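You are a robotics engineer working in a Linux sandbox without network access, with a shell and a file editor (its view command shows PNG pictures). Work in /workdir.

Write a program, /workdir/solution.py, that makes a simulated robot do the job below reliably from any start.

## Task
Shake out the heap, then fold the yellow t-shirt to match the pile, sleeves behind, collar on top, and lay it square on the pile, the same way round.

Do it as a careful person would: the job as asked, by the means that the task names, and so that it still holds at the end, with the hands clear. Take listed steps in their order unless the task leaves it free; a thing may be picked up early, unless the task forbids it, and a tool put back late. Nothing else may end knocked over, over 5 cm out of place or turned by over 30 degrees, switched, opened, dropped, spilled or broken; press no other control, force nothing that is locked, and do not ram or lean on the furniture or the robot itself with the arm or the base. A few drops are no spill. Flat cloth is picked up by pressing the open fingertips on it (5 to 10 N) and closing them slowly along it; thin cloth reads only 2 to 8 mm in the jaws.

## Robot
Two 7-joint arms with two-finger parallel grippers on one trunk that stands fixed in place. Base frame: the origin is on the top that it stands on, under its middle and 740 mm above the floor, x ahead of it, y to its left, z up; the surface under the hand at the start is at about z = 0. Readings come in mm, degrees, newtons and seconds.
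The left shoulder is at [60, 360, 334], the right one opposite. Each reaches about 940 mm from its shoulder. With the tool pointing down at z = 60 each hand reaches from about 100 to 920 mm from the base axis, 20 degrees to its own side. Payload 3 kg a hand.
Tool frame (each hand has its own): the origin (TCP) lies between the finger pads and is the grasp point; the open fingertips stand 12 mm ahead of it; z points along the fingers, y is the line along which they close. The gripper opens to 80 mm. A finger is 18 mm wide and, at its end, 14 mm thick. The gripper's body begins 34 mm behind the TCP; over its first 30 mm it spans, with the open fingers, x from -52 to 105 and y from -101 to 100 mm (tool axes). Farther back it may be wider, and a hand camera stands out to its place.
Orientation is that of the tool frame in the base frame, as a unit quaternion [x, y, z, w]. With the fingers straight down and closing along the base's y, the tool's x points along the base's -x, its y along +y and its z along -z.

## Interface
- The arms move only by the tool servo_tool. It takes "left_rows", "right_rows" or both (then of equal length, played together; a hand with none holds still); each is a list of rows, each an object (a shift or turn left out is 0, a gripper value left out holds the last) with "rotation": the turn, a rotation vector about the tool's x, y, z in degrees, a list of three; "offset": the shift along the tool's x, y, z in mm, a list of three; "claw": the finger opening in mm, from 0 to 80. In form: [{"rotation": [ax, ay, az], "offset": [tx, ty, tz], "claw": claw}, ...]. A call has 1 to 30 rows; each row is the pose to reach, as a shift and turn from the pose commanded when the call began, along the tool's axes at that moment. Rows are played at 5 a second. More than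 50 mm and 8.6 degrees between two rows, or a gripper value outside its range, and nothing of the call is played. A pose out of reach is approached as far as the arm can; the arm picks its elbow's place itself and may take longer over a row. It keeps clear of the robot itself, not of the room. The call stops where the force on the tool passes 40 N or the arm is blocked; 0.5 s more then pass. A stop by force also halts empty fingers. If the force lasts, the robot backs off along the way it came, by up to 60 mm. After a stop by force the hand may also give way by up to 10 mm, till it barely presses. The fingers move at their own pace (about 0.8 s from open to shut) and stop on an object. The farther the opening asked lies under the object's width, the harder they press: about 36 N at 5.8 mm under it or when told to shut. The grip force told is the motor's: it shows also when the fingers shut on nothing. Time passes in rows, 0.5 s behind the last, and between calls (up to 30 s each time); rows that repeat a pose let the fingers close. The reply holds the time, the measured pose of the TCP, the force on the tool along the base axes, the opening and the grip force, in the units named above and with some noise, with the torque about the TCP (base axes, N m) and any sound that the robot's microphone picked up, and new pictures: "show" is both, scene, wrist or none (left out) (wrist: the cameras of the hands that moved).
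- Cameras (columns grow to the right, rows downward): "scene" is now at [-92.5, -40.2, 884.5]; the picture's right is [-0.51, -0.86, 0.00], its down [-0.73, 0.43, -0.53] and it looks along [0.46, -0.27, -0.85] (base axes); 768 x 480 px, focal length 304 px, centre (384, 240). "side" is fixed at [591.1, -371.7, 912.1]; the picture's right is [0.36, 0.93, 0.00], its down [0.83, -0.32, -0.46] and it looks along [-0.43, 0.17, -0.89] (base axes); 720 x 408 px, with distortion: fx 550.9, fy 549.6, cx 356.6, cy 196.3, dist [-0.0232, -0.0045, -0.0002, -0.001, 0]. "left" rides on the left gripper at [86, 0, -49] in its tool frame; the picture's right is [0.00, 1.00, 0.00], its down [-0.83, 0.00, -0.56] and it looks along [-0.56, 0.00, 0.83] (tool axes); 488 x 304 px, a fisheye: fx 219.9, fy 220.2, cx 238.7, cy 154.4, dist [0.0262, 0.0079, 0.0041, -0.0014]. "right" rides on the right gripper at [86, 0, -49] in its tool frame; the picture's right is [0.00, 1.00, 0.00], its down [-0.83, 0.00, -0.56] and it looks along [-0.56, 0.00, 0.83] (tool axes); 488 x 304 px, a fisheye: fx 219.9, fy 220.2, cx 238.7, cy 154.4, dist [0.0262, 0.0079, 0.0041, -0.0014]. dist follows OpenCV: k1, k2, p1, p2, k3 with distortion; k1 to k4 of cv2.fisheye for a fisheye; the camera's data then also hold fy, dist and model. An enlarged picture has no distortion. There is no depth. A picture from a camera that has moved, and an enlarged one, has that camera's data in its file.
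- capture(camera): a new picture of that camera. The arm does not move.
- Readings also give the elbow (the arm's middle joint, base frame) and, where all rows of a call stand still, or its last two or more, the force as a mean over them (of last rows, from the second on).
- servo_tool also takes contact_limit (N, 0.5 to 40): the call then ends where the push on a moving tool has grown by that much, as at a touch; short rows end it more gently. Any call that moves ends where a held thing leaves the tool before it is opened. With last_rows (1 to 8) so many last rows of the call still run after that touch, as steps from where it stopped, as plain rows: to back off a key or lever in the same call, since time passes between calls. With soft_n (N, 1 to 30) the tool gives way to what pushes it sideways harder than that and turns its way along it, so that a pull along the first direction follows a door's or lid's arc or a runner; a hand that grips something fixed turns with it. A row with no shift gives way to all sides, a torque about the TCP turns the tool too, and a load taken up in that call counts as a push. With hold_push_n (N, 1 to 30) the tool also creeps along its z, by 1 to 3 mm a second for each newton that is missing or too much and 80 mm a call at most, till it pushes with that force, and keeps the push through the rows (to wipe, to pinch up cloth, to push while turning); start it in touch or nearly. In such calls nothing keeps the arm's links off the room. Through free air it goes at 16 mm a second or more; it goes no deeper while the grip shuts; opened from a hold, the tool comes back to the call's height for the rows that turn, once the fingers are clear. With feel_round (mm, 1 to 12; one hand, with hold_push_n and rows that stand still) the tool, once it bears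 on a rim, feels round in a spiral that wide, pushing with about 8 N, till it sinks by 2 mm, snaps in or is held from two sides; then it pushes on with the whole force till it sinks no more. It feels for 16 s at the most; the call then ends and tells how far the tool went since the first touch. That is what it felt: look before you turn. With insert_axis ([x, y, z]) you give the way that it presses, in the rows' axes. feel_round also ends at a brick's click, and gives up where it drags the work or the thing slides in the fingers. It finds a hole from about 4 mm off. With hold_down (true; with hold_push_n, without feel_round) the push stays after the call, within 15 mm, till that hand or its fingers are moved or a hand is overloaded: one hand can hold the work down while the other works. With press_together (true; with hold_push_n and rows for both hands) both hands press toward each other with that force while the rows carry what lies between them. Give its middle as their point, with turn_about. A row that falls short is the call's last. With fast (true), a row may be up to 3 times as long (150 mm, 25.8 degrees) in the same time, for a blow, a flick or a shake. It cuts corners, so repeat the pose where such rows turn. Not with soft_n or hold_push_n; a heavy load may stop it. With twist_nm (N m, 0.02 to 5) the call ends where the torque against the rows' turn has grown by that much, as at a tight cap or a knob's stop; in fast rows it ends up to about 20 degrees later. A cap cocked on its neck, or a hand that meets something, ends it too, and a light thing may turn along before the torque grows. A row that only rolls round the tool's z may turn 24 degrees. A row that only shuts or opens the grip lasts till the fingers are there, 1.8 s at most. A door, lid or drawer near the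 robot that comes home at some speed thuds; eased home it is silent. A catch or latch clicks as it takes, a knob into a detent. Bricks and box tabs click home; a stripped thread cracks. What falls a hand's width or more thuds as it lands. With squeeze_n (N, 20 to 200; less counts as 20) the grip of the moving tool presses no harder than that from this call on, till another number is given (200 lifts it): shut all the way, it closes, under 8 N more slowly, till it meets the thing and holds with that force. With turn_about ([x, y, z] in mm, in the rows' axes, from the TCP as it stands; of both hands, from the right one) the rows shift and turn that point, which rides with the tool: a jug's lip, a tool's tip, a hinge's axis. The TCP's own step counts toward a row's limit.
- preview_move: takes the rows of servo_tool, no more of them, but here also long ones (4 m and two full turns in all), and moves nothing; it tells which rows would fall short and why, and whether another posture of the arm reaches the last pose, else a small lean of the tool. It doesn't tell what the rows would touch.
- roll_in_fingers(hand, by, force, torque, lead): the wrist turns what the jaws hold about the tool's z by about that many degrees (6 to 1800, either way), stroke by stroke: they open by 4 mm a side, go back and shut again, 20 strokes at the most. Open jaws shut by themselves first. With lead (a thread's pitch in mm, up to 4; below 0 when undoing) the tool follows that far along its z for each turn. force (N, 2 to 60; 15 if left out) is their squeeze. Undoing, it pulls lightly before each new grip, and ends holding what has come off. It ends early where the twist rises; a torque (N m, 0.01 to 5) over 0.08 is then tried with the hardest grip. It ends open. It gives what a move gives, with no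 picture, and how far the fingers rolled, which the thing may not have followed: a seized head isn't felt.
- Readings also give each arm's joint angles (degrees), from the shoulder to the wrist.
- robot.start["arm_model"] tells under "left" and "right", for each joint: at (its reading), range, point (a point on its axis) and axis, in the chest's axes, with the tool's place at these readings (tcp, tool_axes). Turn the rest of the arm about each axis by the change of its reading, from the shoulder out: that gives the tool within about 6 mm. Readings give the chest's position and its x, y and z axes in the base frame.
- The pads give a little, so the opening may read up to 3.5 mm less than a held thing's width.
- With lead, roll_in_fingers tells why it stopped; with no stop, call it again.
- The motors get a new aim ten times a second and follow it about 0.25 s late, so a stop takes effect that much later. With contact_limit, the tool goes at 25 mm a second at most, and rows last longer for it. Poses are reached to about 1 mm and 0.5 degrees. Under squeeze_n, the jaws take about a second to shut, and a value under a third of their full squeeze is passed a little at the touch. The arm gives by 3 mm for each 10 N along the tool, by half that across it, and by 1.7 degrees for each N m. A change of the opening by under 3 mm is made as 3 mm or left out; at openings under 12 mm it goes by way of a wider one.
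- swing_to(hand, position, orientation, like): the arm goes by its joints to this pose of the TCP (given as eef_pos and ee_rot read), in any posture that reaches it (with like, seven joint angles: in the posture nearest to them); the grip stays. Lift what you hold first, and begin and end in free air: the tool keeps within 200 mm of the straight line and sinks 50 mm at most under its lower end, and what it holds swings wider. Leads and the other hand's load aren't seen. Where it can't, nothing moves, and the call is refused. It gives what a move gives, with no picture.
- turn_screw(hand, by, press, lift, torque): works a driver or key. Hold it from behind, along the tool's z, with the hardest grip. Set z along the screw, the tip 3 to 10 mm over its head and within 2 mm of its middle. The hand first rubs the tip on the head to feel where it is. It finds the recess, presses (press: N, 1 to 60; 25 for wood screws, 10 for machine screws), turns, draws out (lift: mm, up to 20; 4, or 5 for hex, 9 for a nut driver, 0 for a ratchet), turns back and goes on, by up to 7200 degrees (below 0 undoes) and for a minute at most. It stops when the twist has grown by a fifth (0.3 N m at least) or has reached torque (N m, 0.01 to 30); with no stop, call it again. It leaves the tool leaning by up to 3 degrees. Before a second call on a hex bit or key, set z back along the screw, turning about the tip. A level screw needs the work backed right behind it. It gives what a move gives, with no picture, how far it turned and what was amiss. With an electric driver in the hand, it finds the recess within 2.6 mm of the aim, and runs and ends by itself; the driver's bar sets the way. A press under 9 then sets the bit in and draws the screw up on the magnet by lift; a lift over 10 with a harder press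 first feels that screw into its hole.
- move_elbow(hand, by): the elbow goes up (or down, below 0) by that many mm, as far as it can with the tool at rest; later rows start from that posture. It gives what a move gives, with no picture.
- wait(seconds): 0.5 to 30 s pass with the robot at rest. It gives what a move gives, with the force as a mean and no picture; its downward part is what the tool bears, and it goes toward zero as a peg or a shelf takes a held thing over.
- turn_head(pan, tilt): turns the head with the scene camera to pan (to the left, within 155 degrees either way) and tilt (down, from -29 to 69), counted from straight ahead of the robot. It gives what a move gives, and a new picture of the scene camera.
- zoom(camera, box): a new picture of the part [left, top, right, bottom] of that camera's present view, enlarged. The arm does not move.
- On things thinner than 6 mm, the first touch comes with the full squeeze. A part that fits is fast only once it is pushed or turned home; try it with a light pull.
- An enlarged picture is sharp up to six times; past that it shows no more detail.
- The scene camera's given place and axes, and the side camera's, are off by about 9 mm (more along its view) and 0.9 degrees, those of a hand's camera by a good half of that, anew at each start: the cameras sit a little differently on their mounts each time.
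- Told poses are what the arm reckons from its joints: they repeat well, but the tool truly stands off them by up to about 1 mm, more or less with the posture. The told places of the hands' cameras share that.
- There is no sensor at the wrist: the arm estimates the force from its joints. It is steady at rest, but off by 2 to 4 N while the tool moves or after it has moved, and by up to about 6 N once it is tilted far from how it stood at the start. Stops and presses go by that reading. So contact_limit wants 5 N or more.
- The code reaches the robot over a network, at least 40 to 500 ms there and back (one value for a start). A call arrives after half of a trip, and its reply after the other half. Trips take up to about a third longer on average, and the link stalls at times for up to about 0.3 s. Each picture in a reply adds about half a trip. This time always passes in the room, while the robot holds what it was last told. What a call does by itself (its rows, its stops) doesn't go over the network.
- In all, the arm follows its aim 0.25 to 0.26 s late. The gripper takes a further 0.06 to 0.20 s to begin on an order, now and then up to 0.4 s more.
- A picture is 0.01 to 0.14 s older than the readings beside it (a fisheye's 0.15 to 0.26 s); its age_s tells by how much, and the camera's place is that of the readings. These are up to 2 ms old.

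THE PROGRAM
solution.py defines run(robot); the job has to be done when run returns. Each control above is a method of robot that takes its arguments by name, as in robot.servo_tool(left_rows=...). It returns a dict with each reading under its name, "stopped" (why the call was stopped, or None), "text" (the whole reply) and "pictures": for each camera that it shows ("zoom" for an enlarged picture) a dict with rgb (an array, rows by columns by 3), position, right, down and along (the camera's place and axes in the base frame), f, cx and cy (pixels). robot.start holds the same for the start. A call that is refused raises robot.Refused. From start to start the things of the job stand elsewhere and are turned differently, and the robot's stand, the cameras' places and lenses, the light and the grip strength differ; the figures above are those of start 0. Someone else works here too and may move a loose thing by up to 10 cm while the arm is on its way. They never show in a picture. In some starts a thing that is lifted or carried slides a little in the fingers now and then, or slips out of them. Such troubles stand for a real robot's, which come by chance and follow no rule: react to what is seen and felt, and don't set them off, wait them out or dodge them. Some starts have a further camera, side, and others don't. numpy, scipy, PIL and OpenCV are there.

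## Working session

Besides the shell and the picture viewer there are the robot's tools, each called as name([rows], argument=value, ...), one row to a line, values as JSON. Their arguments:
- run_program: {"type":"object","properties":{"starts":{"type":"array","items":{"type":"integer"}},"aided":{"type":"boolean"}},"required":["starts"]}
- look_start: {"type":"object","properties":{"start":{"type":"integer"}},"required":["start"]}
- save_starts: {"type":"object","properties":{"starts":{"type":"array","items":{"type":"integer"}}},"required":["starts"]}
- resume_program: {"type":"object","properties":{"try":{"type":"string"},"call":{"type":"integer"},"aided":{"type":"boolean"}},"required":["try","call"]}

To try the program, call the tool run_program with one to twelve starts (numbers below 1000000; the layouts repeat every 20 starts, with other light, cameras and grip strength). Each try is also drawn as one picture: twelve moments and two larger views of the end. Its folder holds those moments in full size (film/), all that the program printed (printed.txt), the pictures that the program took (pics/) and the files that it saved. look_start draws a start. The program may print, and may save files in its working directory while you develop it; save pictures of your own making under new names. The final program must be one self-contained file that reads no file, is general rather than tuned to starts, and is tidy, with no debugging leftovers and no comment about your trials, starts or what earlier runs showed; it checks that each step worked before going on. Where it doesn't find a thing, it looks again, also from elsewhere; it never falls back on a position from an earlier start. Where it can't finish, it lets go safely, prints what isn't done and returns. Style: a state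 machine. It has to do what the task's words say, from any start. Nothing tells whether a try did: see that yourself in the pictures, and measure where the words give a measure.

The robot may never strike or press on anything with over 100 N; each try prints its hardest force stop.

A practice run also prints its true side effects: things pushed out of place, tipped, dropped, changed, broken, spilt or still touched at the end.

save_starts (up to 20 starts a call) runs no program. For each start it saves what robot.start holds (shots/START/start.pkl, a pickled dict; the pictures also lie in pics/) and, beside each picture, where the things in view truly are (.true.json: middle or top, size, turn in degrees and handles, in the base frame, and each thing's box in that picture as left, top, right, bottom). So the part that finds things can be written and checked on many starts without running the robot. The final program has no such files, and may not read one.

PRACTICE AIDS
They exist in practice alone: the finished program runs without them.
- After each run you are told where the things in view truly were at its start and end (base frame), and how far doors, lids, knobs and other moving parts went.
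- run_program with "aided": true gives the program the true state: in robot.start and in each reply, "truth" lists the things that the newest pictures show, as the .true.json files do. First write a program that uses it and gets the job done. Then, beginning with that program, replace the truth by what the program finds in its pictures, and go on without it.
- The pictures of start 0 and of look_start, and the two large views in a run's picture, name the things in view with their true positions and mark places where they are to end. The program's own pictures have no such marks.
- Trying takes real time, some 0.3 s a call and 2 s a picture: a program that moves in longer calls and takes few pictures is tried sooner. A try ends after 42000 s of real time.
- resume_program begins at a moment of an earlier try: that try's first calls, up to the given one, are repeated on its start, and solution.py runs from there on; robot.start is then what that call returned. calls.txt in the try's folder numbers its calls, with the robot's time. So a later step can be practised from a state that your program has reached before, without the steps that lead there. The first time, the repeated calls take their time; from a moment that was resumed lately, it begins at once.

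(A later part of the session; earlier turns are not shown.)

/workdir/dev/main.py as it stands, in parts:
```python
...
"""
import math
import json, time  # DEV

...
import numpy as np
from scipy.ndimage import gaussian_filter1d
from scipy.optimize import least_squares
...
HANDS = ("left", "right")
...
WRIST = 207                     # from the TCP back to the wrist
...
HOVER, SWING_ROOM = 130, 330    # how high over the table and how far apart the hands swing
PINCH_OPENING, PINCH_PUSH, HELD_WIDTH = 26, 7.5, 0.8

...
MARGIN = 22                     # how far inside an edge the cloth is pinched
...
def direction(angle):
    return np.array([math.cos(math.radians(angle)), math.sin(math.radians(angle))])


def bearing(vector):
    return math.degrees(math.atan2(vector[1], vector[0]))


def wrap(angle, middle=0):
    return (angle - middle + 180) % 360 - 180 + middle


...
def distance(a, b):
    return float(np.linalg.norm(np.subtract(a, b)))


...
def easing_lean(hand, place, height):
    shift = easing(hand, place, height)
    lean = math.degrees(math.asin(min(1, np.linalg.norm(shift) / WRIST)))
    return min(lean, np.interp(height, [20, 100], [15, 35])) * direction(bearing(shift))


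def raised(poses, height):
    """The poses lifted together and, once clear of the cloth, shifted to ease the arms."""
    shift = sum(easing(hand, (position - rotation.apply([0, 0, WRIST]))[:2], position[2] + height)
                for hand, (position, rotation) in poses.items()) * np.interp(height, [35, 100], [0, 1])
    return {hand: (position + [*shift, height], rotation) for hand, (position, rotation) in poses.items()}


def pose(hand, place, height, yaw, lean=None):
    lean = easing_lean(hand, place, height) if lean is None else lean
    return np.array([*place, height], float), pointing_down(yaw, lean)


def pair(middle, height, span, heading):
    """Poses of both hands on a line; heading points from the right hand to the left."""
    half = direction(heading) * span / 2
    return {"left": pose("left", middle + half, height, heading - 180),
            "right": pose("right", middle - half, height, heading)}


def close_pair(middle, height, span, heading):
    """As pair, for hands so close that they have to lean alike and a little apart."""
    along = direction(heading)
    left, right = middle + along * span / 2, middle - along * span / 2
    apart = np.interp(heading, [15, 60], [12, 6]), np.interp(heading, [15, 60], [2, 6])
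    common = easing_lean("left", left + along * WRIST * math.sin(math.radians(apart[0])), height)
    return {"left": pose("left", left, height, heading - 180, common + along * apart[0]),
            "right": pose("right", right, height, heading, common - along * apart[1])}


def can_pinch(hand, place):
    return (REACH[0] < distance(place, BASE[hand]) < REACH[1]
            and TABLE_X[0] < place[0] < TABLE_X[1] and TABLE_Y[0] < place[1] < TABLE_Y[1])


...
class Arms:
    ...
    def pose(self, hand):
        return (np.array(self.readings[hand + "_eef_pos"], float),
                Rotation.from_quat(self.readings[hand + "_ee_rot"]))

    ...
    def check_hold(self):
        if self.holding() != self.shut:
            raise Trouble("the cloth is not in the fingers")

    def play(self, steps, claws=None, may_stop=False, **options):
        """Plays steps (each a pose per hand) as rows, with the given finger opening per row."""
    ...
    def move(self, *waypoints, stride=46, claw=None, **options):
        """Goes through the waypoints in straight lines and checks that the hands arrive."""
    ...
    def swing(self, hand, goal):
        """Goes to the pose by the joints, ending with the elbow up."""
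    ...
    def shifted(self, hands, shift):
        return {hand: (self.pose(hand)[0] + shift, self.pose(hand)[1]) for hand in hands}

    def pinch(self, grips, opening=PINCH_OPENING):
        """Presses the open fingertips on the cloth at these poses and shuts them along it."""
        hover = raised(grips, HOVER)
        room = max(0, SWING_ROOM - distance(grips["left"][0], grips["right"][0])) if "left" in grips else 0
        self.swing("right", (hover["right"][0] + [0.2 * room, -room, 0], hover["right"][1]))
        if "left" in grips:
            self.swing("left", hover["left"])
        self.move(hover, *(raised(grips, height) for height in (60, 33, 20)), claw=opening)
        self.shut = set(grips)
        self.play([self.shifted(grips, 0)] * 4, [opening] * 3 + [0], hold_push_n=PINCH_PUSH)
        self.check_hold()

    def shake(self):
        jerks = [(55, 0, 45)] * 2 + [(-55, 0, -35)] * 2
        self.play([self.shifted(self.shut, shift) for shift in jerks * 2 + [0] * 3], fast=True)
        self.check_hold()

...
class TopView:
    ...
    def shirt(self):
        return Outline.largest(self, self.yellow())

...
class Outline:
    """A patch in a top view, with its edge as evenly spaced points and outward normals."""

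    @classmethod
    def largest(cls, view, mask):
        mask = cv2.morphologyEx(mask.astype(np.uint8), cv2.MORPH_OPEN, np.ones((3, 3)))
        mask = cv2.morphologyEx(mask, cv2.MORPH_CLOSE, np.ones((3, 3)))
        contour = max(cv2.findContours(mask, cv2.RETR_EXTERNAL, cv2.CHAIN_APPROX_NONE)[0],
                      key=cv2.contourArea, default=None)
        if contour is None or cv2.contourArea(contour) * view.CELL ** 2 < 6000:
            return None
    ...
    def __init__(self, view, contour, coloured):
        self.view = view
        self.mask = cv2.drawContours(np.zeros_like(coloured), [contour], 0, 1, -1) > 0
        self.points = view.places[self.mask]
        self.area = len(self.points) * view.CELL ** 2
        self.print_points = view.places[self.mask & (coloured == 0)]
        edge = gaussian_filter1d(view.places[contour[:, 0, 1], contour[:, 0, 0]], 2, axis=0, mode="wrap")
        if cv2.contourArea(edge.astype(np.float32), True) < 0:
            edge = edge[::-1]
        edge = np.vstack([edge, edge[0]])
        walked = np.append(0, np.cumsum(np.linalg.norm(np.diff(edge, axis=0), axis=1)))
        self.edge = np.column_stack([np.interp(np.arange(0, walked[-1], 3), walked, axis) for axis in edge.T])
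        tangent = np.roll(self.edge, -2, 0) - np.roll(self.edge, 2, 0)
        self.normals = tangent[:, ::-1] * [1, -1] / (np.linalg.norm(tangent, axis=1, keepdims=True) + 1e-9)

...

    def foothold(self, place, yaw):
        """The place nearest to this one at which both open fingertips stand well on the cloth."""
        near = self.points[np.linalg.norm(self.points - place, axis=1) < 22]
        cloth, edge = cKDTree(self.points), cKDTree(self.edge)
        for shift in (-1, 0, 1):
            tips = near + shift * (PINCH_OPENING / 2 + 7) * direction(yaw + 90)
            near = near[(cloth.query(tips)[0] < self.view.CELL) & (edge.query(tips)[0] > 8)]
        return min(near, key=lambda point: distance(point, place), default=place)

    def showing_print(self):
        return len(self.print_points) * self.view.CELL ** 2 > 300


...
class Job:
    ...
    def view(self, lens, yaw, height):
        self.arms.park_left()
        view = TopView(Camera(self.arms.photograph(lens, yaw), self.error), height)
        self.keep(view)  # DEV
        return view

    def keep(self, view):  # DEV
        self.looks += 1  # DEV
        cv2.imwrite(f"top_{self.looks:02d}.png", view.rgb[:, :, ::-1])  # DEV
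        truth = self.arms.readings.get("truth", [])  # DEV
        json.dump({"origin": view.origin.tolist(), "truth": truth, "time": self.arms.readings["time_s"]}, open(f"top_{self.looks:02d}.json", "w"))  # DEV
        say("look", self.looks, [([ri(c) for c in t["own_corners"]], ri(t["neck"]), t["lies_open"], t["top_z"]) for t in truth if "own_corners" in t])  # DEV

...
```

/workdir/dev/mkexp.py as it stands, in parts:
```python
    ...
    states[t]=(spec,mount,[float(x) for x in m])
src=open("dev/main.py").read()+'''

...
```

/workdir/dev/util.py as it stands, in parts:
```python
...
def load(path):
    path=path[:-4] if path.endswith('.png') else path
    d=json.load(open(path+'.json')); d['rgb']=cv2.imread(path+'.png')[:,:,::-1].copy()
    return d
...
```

View /tmp/a.png

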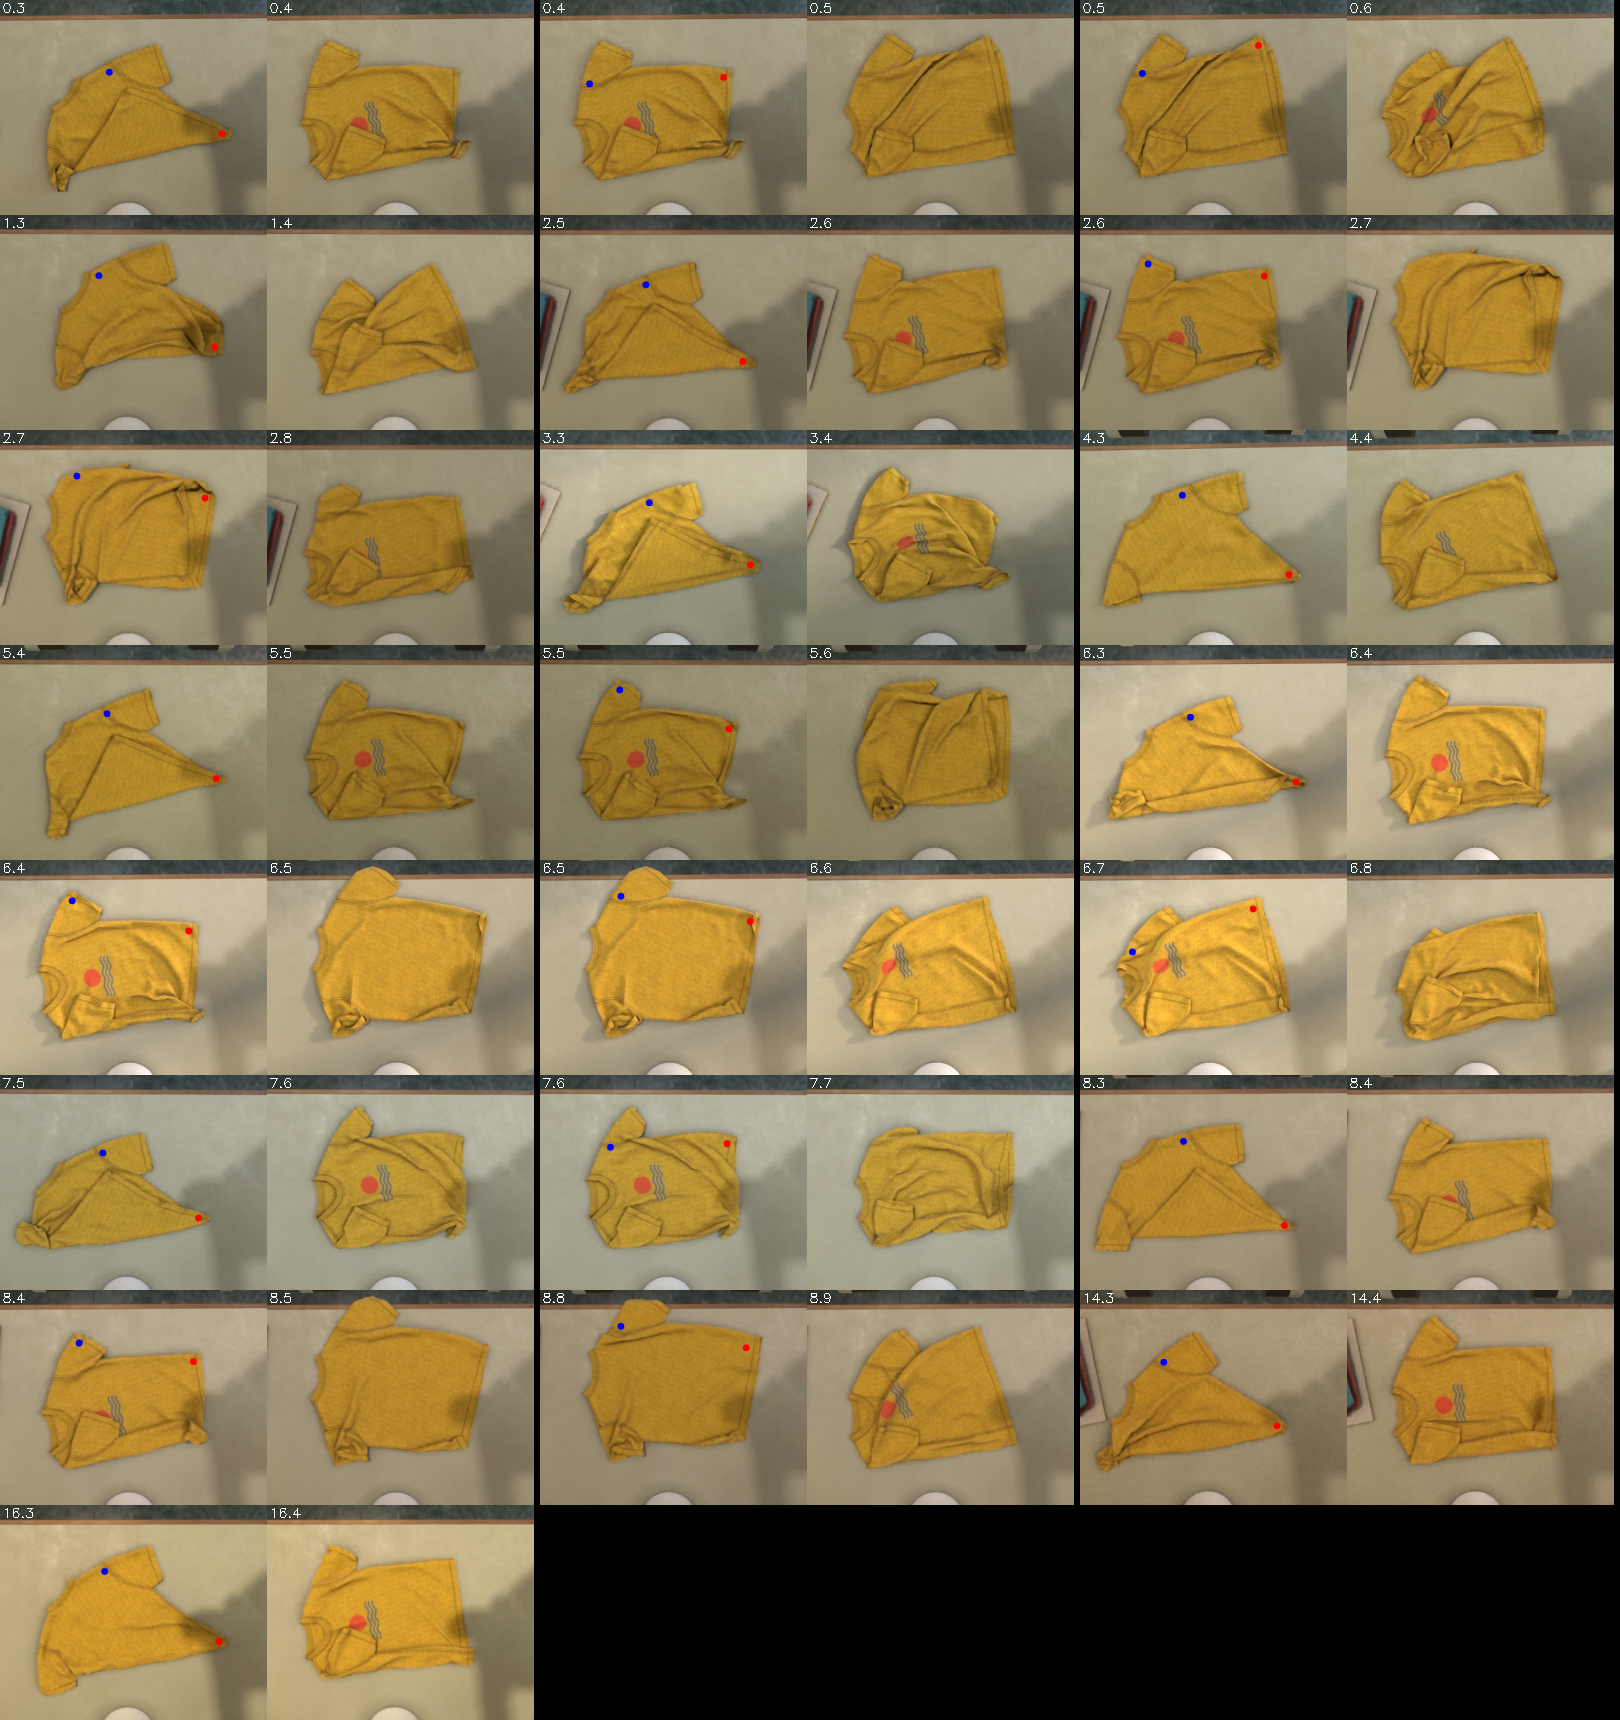

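```bash
cd /workdir; cat dev/t_opt.py; grep "r\[366,-284" runs/014_start4/log.txt | cut -c1-200; python3 - <<'E'
import cv2,numpy as np
L=[(0,4),(2,6),(3,4),(5,5),(7,6),(6,6),(8,9),(2,8)]
ims=[cv2.resize(cv2.imread(f'runs/011_start{s}/top_{n:02d}.png')[60:360,85:425],None,fx=1.18,fy=1.18,interpolation=cv2.INTER_CUBIC) for s,n in L]
cv2.imwrite('/tmp/a.png',np.vstack([np.hstack(ims[:4]),np.hstack(ims[4:])]))
E
```

```text
"""python3 dev/t_opt.py RUN start.look[:last] ... : what the present policy would choose on saved top views."""
import sys,glob,json,time,numpy as np,cv2,io,os,types
sys.path.insert(0,'/workdir/dev')
import main as M
os.makedirs('/tmp/w',exist_ok=True); os.chdir('/tmp/w')
def view(run,n,k):
    d=f'/workdir/runs/{run}_start{n}'; v=M.TopView.__new__(M.TopView); v.origin=np.array(json.load(open(f'{d}/top_{k:02d}.json'))['origin'])
    rgb=cv2.imread(f'{d}/top_{k:02d}.png')[:,:,::-1].copy(); org=v.origin
    def resample(c,h):
        v.origin=org; v.places=org-1.5*np.moveaxis(np.mgrid[:420,:534],0,-1); return rgb
    v.resample=resample; M.TopView.__init__(v,types.SimpleNamespace(position=[0,org[1]-400]),5); return v
if __name__=='__main__':
    ims=[]
    for a in sys.argv[2:]:
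        a,_,last=a.partition(':'); n,k=map(int,a.split('.')); M.LOG=io.StringIO()
        job=M.Job(types.SimpleNamespace(start={})); job.border=-70; job.pile=types.SimpleNamespace(width=181,length=221); job.variant=int(os.environ.get('V',0))
        job.history=[last.replace('_',' ')] if last else []
        v=view(sys.argv[1],n,k); job.view=lambda *a:v; job.arms.t0=time.time(); job.inspect(); o=job.outline
        im=np.clip(v.rgb*(230/np.percentile(v.rgb,99)),0,255).astype(np.uint8)
        px=lambda q:tuple(((v.origin-q)/1.5)[::-1].round().astype(int).tolist())
        sc,an,org=json.load(open('fit_00.json'))
        cv2.polylines(im,[np.array([px(q) for q in np.vstack([M.PATTERN,M.PATTERN[::-1]*[-1,1]])@M.turn_matrix(an).T+org])],True,(0,0,255),1)
        g=job.grips; yaw=M.bearing(g[0]-g[1]) if len(g)>1 else M.bearing(g[0]-M.BASE['right'])
        for q,c in zip(g[::-1],((255,0,0),(0,160,0))):
            f=o.foothold(q,yaw); cv2.circle(im,px(q),2,(0,0,0),-1)
            for sg in(-1,1): cv2.circle(im,px(f+sg*20*M.direction(yaw+90)),5,c,-1)
        cv2.putText(im,'%s %s %d'%(a,job.hold,sc),(5,30),0,1,(255,255,255),2)
        ims.append(cv2.resize(im,None,fx=.6,fy=.6,interpolation=cv2.INTER_AREA))
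        if os.environ.get('LOG'): print(a,M.LOG.getvalue())
    ims+=[np.zeros_like(ims[0])]*(-len(ims)%6)
    cv2.imwrite('/tmp/a.png',np.vstack([np.hstack(ims[i:i+6]) for i in range(0,len(ims),6)])[:,:,::-1])
  servo_tool r453 s225 l[494,-239,244] w5.4 f[0,0,-1] q[42,44,15] el[249,158,508] r[366,-284,247] w6.8 f[0,0,-1] q[-17,-46,35] el[-97,-263,603] 
```

View /tmp/a.png

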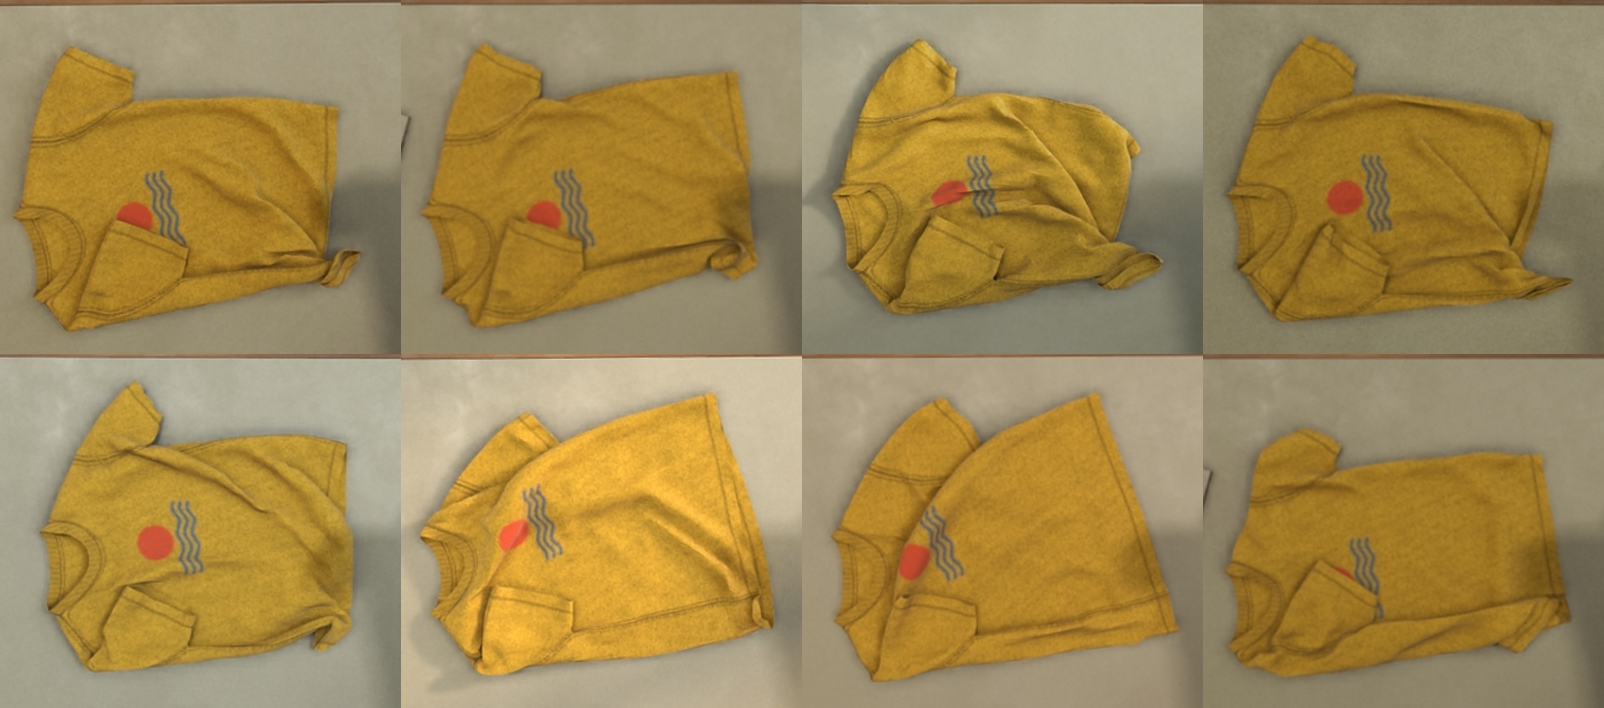

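```bash
cd /workdir; cp dev/main.py dev/main_011.py; python3 - <<'E'
s=open('dev/main.py').read()
def rep(a,b,n=1):
    global s
    assert s.count(a)==n,(a,s.count(a)); s=s.replace(a,b)
def between(a,b,new):
    global s
    i=s.index(a); j=s.index(b,i); s=s[:i]+new+s[j:]

rep("PINCH_OPENING, PINCH_PUSH, HELD_WIDTH = 26, 7.5, 0.8","PINCH_OPENING, PINCH_PUSH, HELD_WIDTH = 34, 9, 0.8")
between("def close_pair","def can_pinch",'''def close_pair(middle, height, span, heading):
    """As pair, for hands so close that they have to lean a little apart, and otherwise alike."""
    along = direction(heading)
    places = {"left": middle + along * span / 2, "right": middle - along * span / 2}
    apart = {"left": along * np.interp(heading, [25, 60], [12, 6]),
             "right": along * np.interp(heading, [25, 60], [-1, -6])}
    common = np.interp(height, [40, 130], [0, 1]) * sum(
        easing_lean(hand, places[hand] + WRIST * np.radians(apart[hand]), height) for hand in HANDS)
    return {hand: pose(hand, places[hand], height, yaw, common + apart[hand])
            for hand, yaw in zip(HANDS, (heading - 180, heading))}


''')
between("    def pinch(self, grips","    def shake",'''    def pinch(self, grips, opening):
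        """Presses the open fingertips on the cloth at these poses and shuts them along it."""
        hover = raised(grips, HOVER)
        room = max(0, SWING_ROOM - distance(grips["left"][0], grips["right"][0])) if "left" in grips else 0
        self.swing("right", (hover["right"][0] + [0.2 * room, -room, 0], hover["right"][1]))
        if "left" in grips:
            self.swing("left", hover["left"])
        self.move(hover, *(raised(grips, height) for height in (60, 33, 21)), claw=opening)
        self.shut = set(grips)
        self.play([self.shifted(grips, 0)] * 5, [opening] * 4 + [0], hold_push_n=PINCH_PUSH)
        self.check_hold()

    def pull_taut(self, middle, height, heading, longest, slack):
        """Moves the hands apart until the cloth resists; returns their distance less the slack."""
        self.move(pair(middle, height, longest, heading), stride=10, contact_limit=5, may_stop=True)
        self.check_hold()
        span = distance(self.pose("left")[0], self.pose("right")[0]) - slack
        self.move(pair(middle, height, span, heading))
        return span

''')
between("    def foothold(self","    def showing_print",'''    def foothold(self, place, yaw, opening):
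        """The place nearest to this one at which both open fingertips stand well on the cloth."""
        near = self.points[np.linalg.norm(self.points - place, axis=1) < 28]
        cloth, edge = cKDTree(self.points), cKDTree(self.edge)
        for shift in (-1, 0, 1):
            tips = near + shift * (opening / 2 + 7) * direction(yaw + 90)
            near = near[(cloth.query(tips)[0] < self.view.CELL) & (edge.query(tips)[0] > 7)]
        return min(near, key=lambda point: distance(point, place), default=place)

    def walk(self, index, length):
        """The point of the edge so far counterclockwise from the one with this index."""
        return self.edge[(index + round(length / self.STEP)) % len(self.edge)]

    def bend(self, index, reach):
        """How far the edge turns here, seen over the length reach either way; convex is positive."""
        here = self.walk(index, 0)
        return wrap(bearing(self.walk(index, reach) - here) - bearing(here - self.walk(index, -reach)))

    def inside(self, index, length):
        """A place to pinch beside the edge, so far from this index; None where the edge is not straight."""
        chord = self.walk(index, length + 18) - self.walk(index, length - 18)
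        if np.linalg.norm(chord) < 33:
            return None
        return self.walk(index, length) + MARGIN * direction(bearing(chord) + 90)

    def neckline(self, facing):
        """The indices of the two horns between which the neckline opens towards the bearing facing."""
        bends = np.array([self.bend(index, 12) for index in range(len(self.edge))])
        horns = np.nonzero((bends > 22) & (bends == maximum_filter1d(bends, 9, mode="wrap")))[0]
        outermost, found = (self.edge @ direction(facing)).max(), []
        for first, second in itertools.permutations(horns, 2):
            chord = self.edge[second] - self.edge[first]
            between = np.roll(self.edge, -first, 0)[:(second - first) % len(self.edge) + 1]
            depth = (between - between[0]) @ direction(bearing(chord) + 90)
            if (82 < np.linalg.norm(chord) < 122 and len(between) * self.STEP < 140
                    and abs(wrap(bearing(chord) - 90 - facing)) < 45 and 7 < depth[len(depth) // 2] < 36
                    and depth.min() > -3 and (between @ direction(facing)).max() > outermost - 45):
                found.append((bends[first] + bends[second], first, second))
        return max(found)[1:] if found else None

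    def square_corner(self, facing):
        """The index of the corner that stands out most towards the bearing facing, if it is about square."""
        outermost = int((self.edge @ direction(facing)).argmax())
        index = max(range(outermost - 5, outermost + 6), key=lambda near: self.bend(near, 21))
        return index if 55 < self.bend(index, 21) < 125 else None

''')
rep('''    """A patch in a top view, with its edge as evenly spaced points and outward normals."""
''','''    """A patch in a top view, with its edge as evenly spaced points, counterclockwise, and outward normals."""
    STEP = 3
''')
rep("np.arange(0, walked[-1], 3)","np.arange(0, walked[-1], self.STEP)")
rep("import math\n","import itertools\nimport math\n")
rep("import gaussian_filter1d","import gaussian_filter1d, maximum_filter1d")
open('dev/main.py','w').write(s)
E
cat > dev/t_land.py <<'E'
import sys,json,numpy as np,cv2
sys.path.insert(0,'/workdir/dev')
from t_opt import view,M
ims=[]
for a in sys.argv[2:]:
    n,k=map(int,a.split('.')); v=view(sys.argv[1],n,k); o=v.shirt()
    t=[t for t in json.load(open(f'/workdir/runs/{sys.argv[1]}_start{n}/top_{k:02d}.json'))['truth'] if 'own_corners' in t][0]
    im=v.rgb.copy(); px=lambda q:tuple(((v.origin-q)/1.5)[::-1].round().astype(int).tolist())
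    nk=o.neckline(90); c=o.square_corner(-45); out=a+' '
    if nk:
        for i in nk: cv2.circle(im,px(o.edge[i]),3,(0,0,255),-1)
        g=o.inside(nk[0],-48)
        if g is not None: cv2.circle(im,px(g),4,(0,160,0),-1); out+='neck %.0f chord %.0f T %.0f '%(M.distance(g,t['neck'][:2]),M.distance(*o.edge[list(nk)]),min(M.distance(g,q[:2]) for q in t['own_corners'][2:]))
    if c is not None:
        cv2.circle(im,px(o.walk(c,0)),3,(0,0,255),-1); h=o.inside(c,-62)
        if h is not None: cv2.circle(im,px(h),4,(255,0,0),-1); out+='H %.0f '%min(M.distance(h,q[:2]) for q in t['own_corners'][:2])
        if nk and g is not None and h is not None: out+='span %.0f bearing %.0f'%(M.distance(g,h),M.bearing(g-h))
    print(out,'print',len(o.print_points)*2.25); cv2.putText(im,a,(90,70),0,.7,(255,255,255),2); ims.append(cv2.resize(im[50:380,80:430],None,fx=.76,fy=.76,interpolation=cv2.INTER_AREA))
ims+=[np.zeros_like(ims[0])]*(-len(ims)%6)
cv2.imwrite('/tmp/a.png',np.vstack([np.hstack(ims[i:i+6]) for i in range(0,len(ims),6)])[:,:,::-1])
E
python3 dev/t_land.py 011 0.4 0.5 0.6 1.4 2.6 2.7 2.8 3.4 4.4 5.5 5.6 6.4 6.5 6.6 6.8 7.6 7.7 8.4 8.5 8.9 14.4 16.4 4.5 14.5
```

```text
0.4 neck 92 chord 107 T 99 H 58 span 350 bearing 95 print 3386.25
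0.5 neck 83 chord 102 T 100 H 28 span 357 bearing 106 print 0.0
0.6 neck 88 chord 104 T 103 H 35 span 329 bearing 109 print 3143.25
1.4 neck 94 chord 100 T 80 H 23 span 326 bearing 113 print 0.0
2.6 neck 88 chord 102 T 84 H 71 span 356 bearing 102 print 3651.75
2.7 neck 83 chord 101 T 130  print 0.0
2.8 neck 87 chord 95 T 83 H 41 span 353 bearing 97 print 1890.0
3.4 H 60  print 3046.5
4.4 neck 90 chord 103 T 94 H 52 span 360 bearing 109 print 1818.0
5.5 neck 93 chord 94 T 115 H 69 span 341 bearing 89 print 3944.25
5.6  print 0.0
6.4 neck 91 chord 104 T 125 H 70 span 355 bearing 92 print 4131.0
6.5 neck 85 chord 100 T 162 H 65 span 361 bearing 82 print 0.0
6.6 neck 81 chord 100 T 105 H 32 span 334 bearing 104 print 3426.75
6.8 H 25  print 0.0
7.6 H 67  print 4185.0
7.7 neck 84 chord 97 T 99 H 72 span 345 bearing 94 print 0.0
8.4 neck 91 chord 105 T 78 H 65 span 359 bearing 98 print 2632.5
8.5 neck 88 chord 102 T 159 H 72 span 366 bearing 81 print 0.0
8.9 neck 92 chord 108 T 118 H 23 span 304 bearing 105 print 3847.5
14.4 neck 96 chord 103 T 127 H 62 span 357 bearing 92 print 4133.25
16.4 neck 90 chord 95 T 95 H 71 span 355 bearing 99 print 3723.75
4.5 H 29  print 4509.0
14.5 H 16  print 4464.0
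```

View /tmp/a.png

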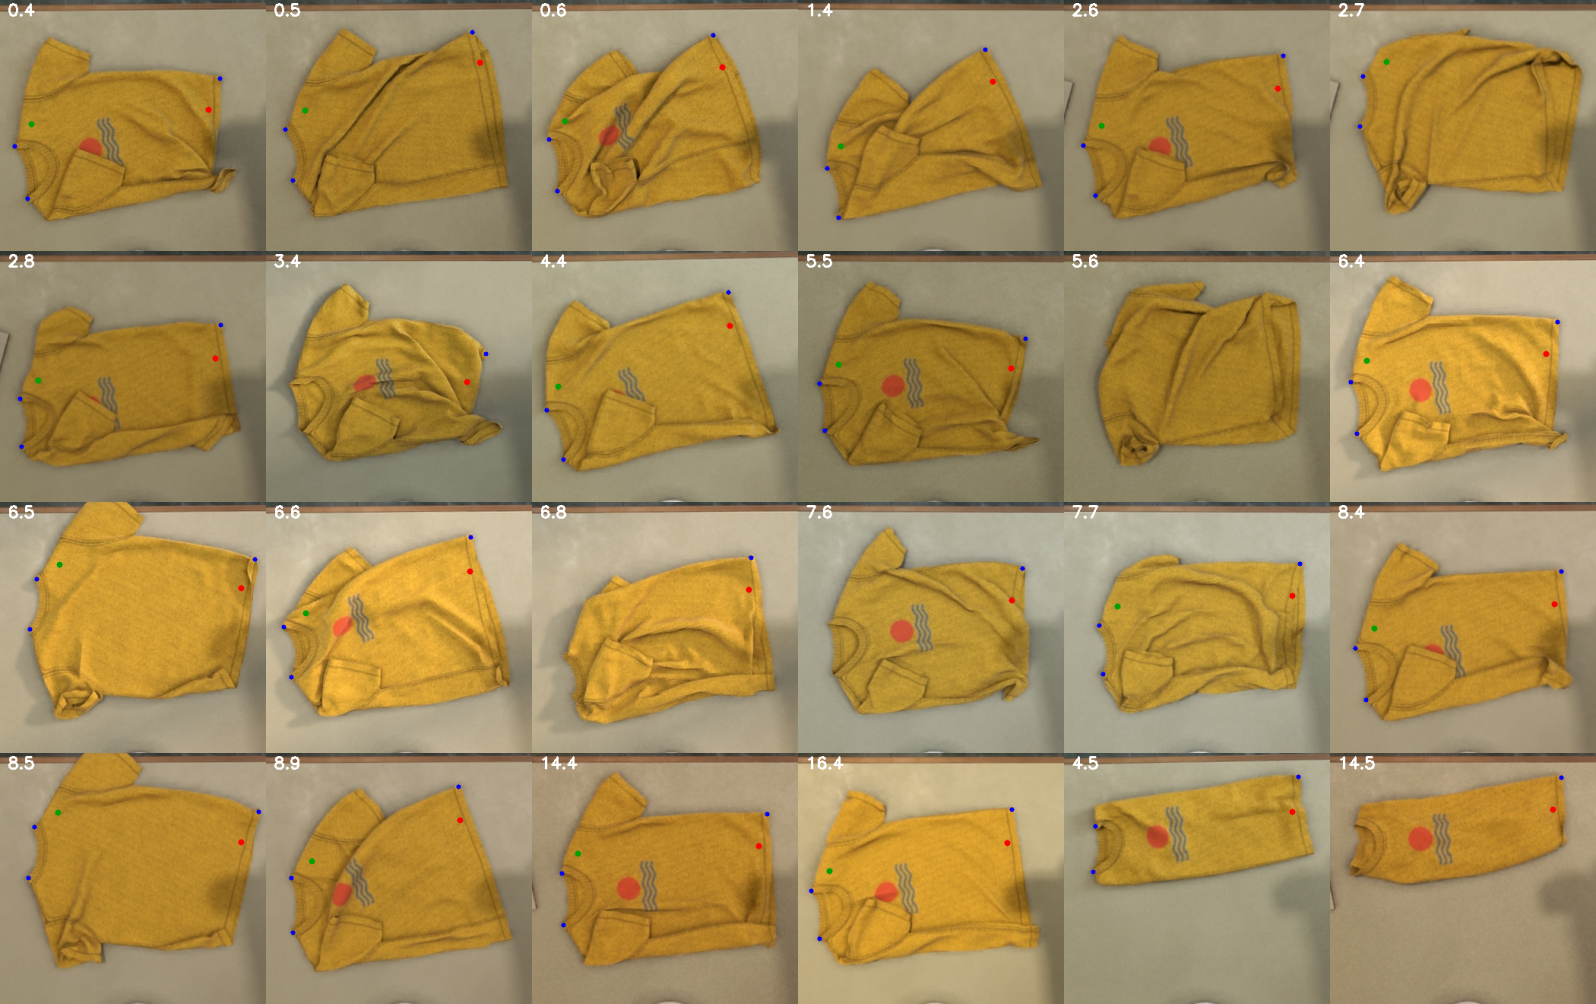

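```bash
cd /workdir; cat > /tmp/d.py <<'E'
import sys,numpy as np,itertools
sys.path.insert(0,'/workdir/dev')
from t_opt import view,M
for n,k in ((7,6),(3,4),(14,5),(16,8),(6,8)):
    o=view('011',n,k).shirt(); b=np.array([o.bend(i,12) for i in range(len(o.edge))]); top=o.edge[:,1].max()
    h=[i for i in np.nonzero((b>12)&(b==M.maximum_filter1d(b,9,mode='wrap')))[0] if o.edge[i,1]>top-70]
    print(n,k,[(i,o.edge[i].round().tolist(),round(b[i])) for i in h])
    for f,s in itertools.permutations(h,2):
        c=o.edge[s]-o.edge[f]; bt=np.roll(o.edge,-f,0)[:(s-f)%len(o.edge)+1]; d=(bt-bt[0])@M.direction(M.bearing(c)+90)
        if 70<np.linalg.norm(c)<130 and len(bt)<60: print('   ',f,s,round(np.linalg.norm(c)),len(bt)*3,round(d[len(d)//2]),round(d.min(),1),round(M.bearing(c)))
E
python3 /tmp/d.py
```

```text
7 6 [(np.int64(74), [385.0, -153.0], 53), (np.int64(107), [288.0, -161.0], 43), (np.int64(138), [212.0, -211.0], 34)]
    74 107 97 102 6 -0.7 -176
    107 138 92 96 -1 -2.4 -147
3 4 [(np.int64(76), [361.0, -138.0], 53), (np.int64(106), [274.0, -157.0], 36)]
    76 106 89 93 5 -0.8 -168
14 5 [(np.int64(129), [520.0, -153.0], 45), (np.int64(143), [481.0, -141.0], 42), (np.int64(176), [387.0, -134.0], 77)]
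    143 176 94 102 6 -3.5 176
16 8 [(np.int64(120), [520.0, -152.0], 55), (np.int64(133), [484.0, -139.0], 59), (np.int64(168), [384.0, -141.0], 59)]
    133 168 100 108 12 0.0 -179
6 8 [(np.int64(117), [429.0, -196.0], 37), (np.int64(156), [321.0, -153.0], 67), (np.int64(185), [242.0, -171.0], 50), (np.int64(194), [217.0, -179.0], 19), (np.int64(201), [199.0, -190.0], 32)]
    117 156 116 120 1 -0.6 159
    156 185 81 90 13 0.0 -168
    156 194 108 117 11 -1.8 -166
    156 201 127 138 5 -6.1 -163
```

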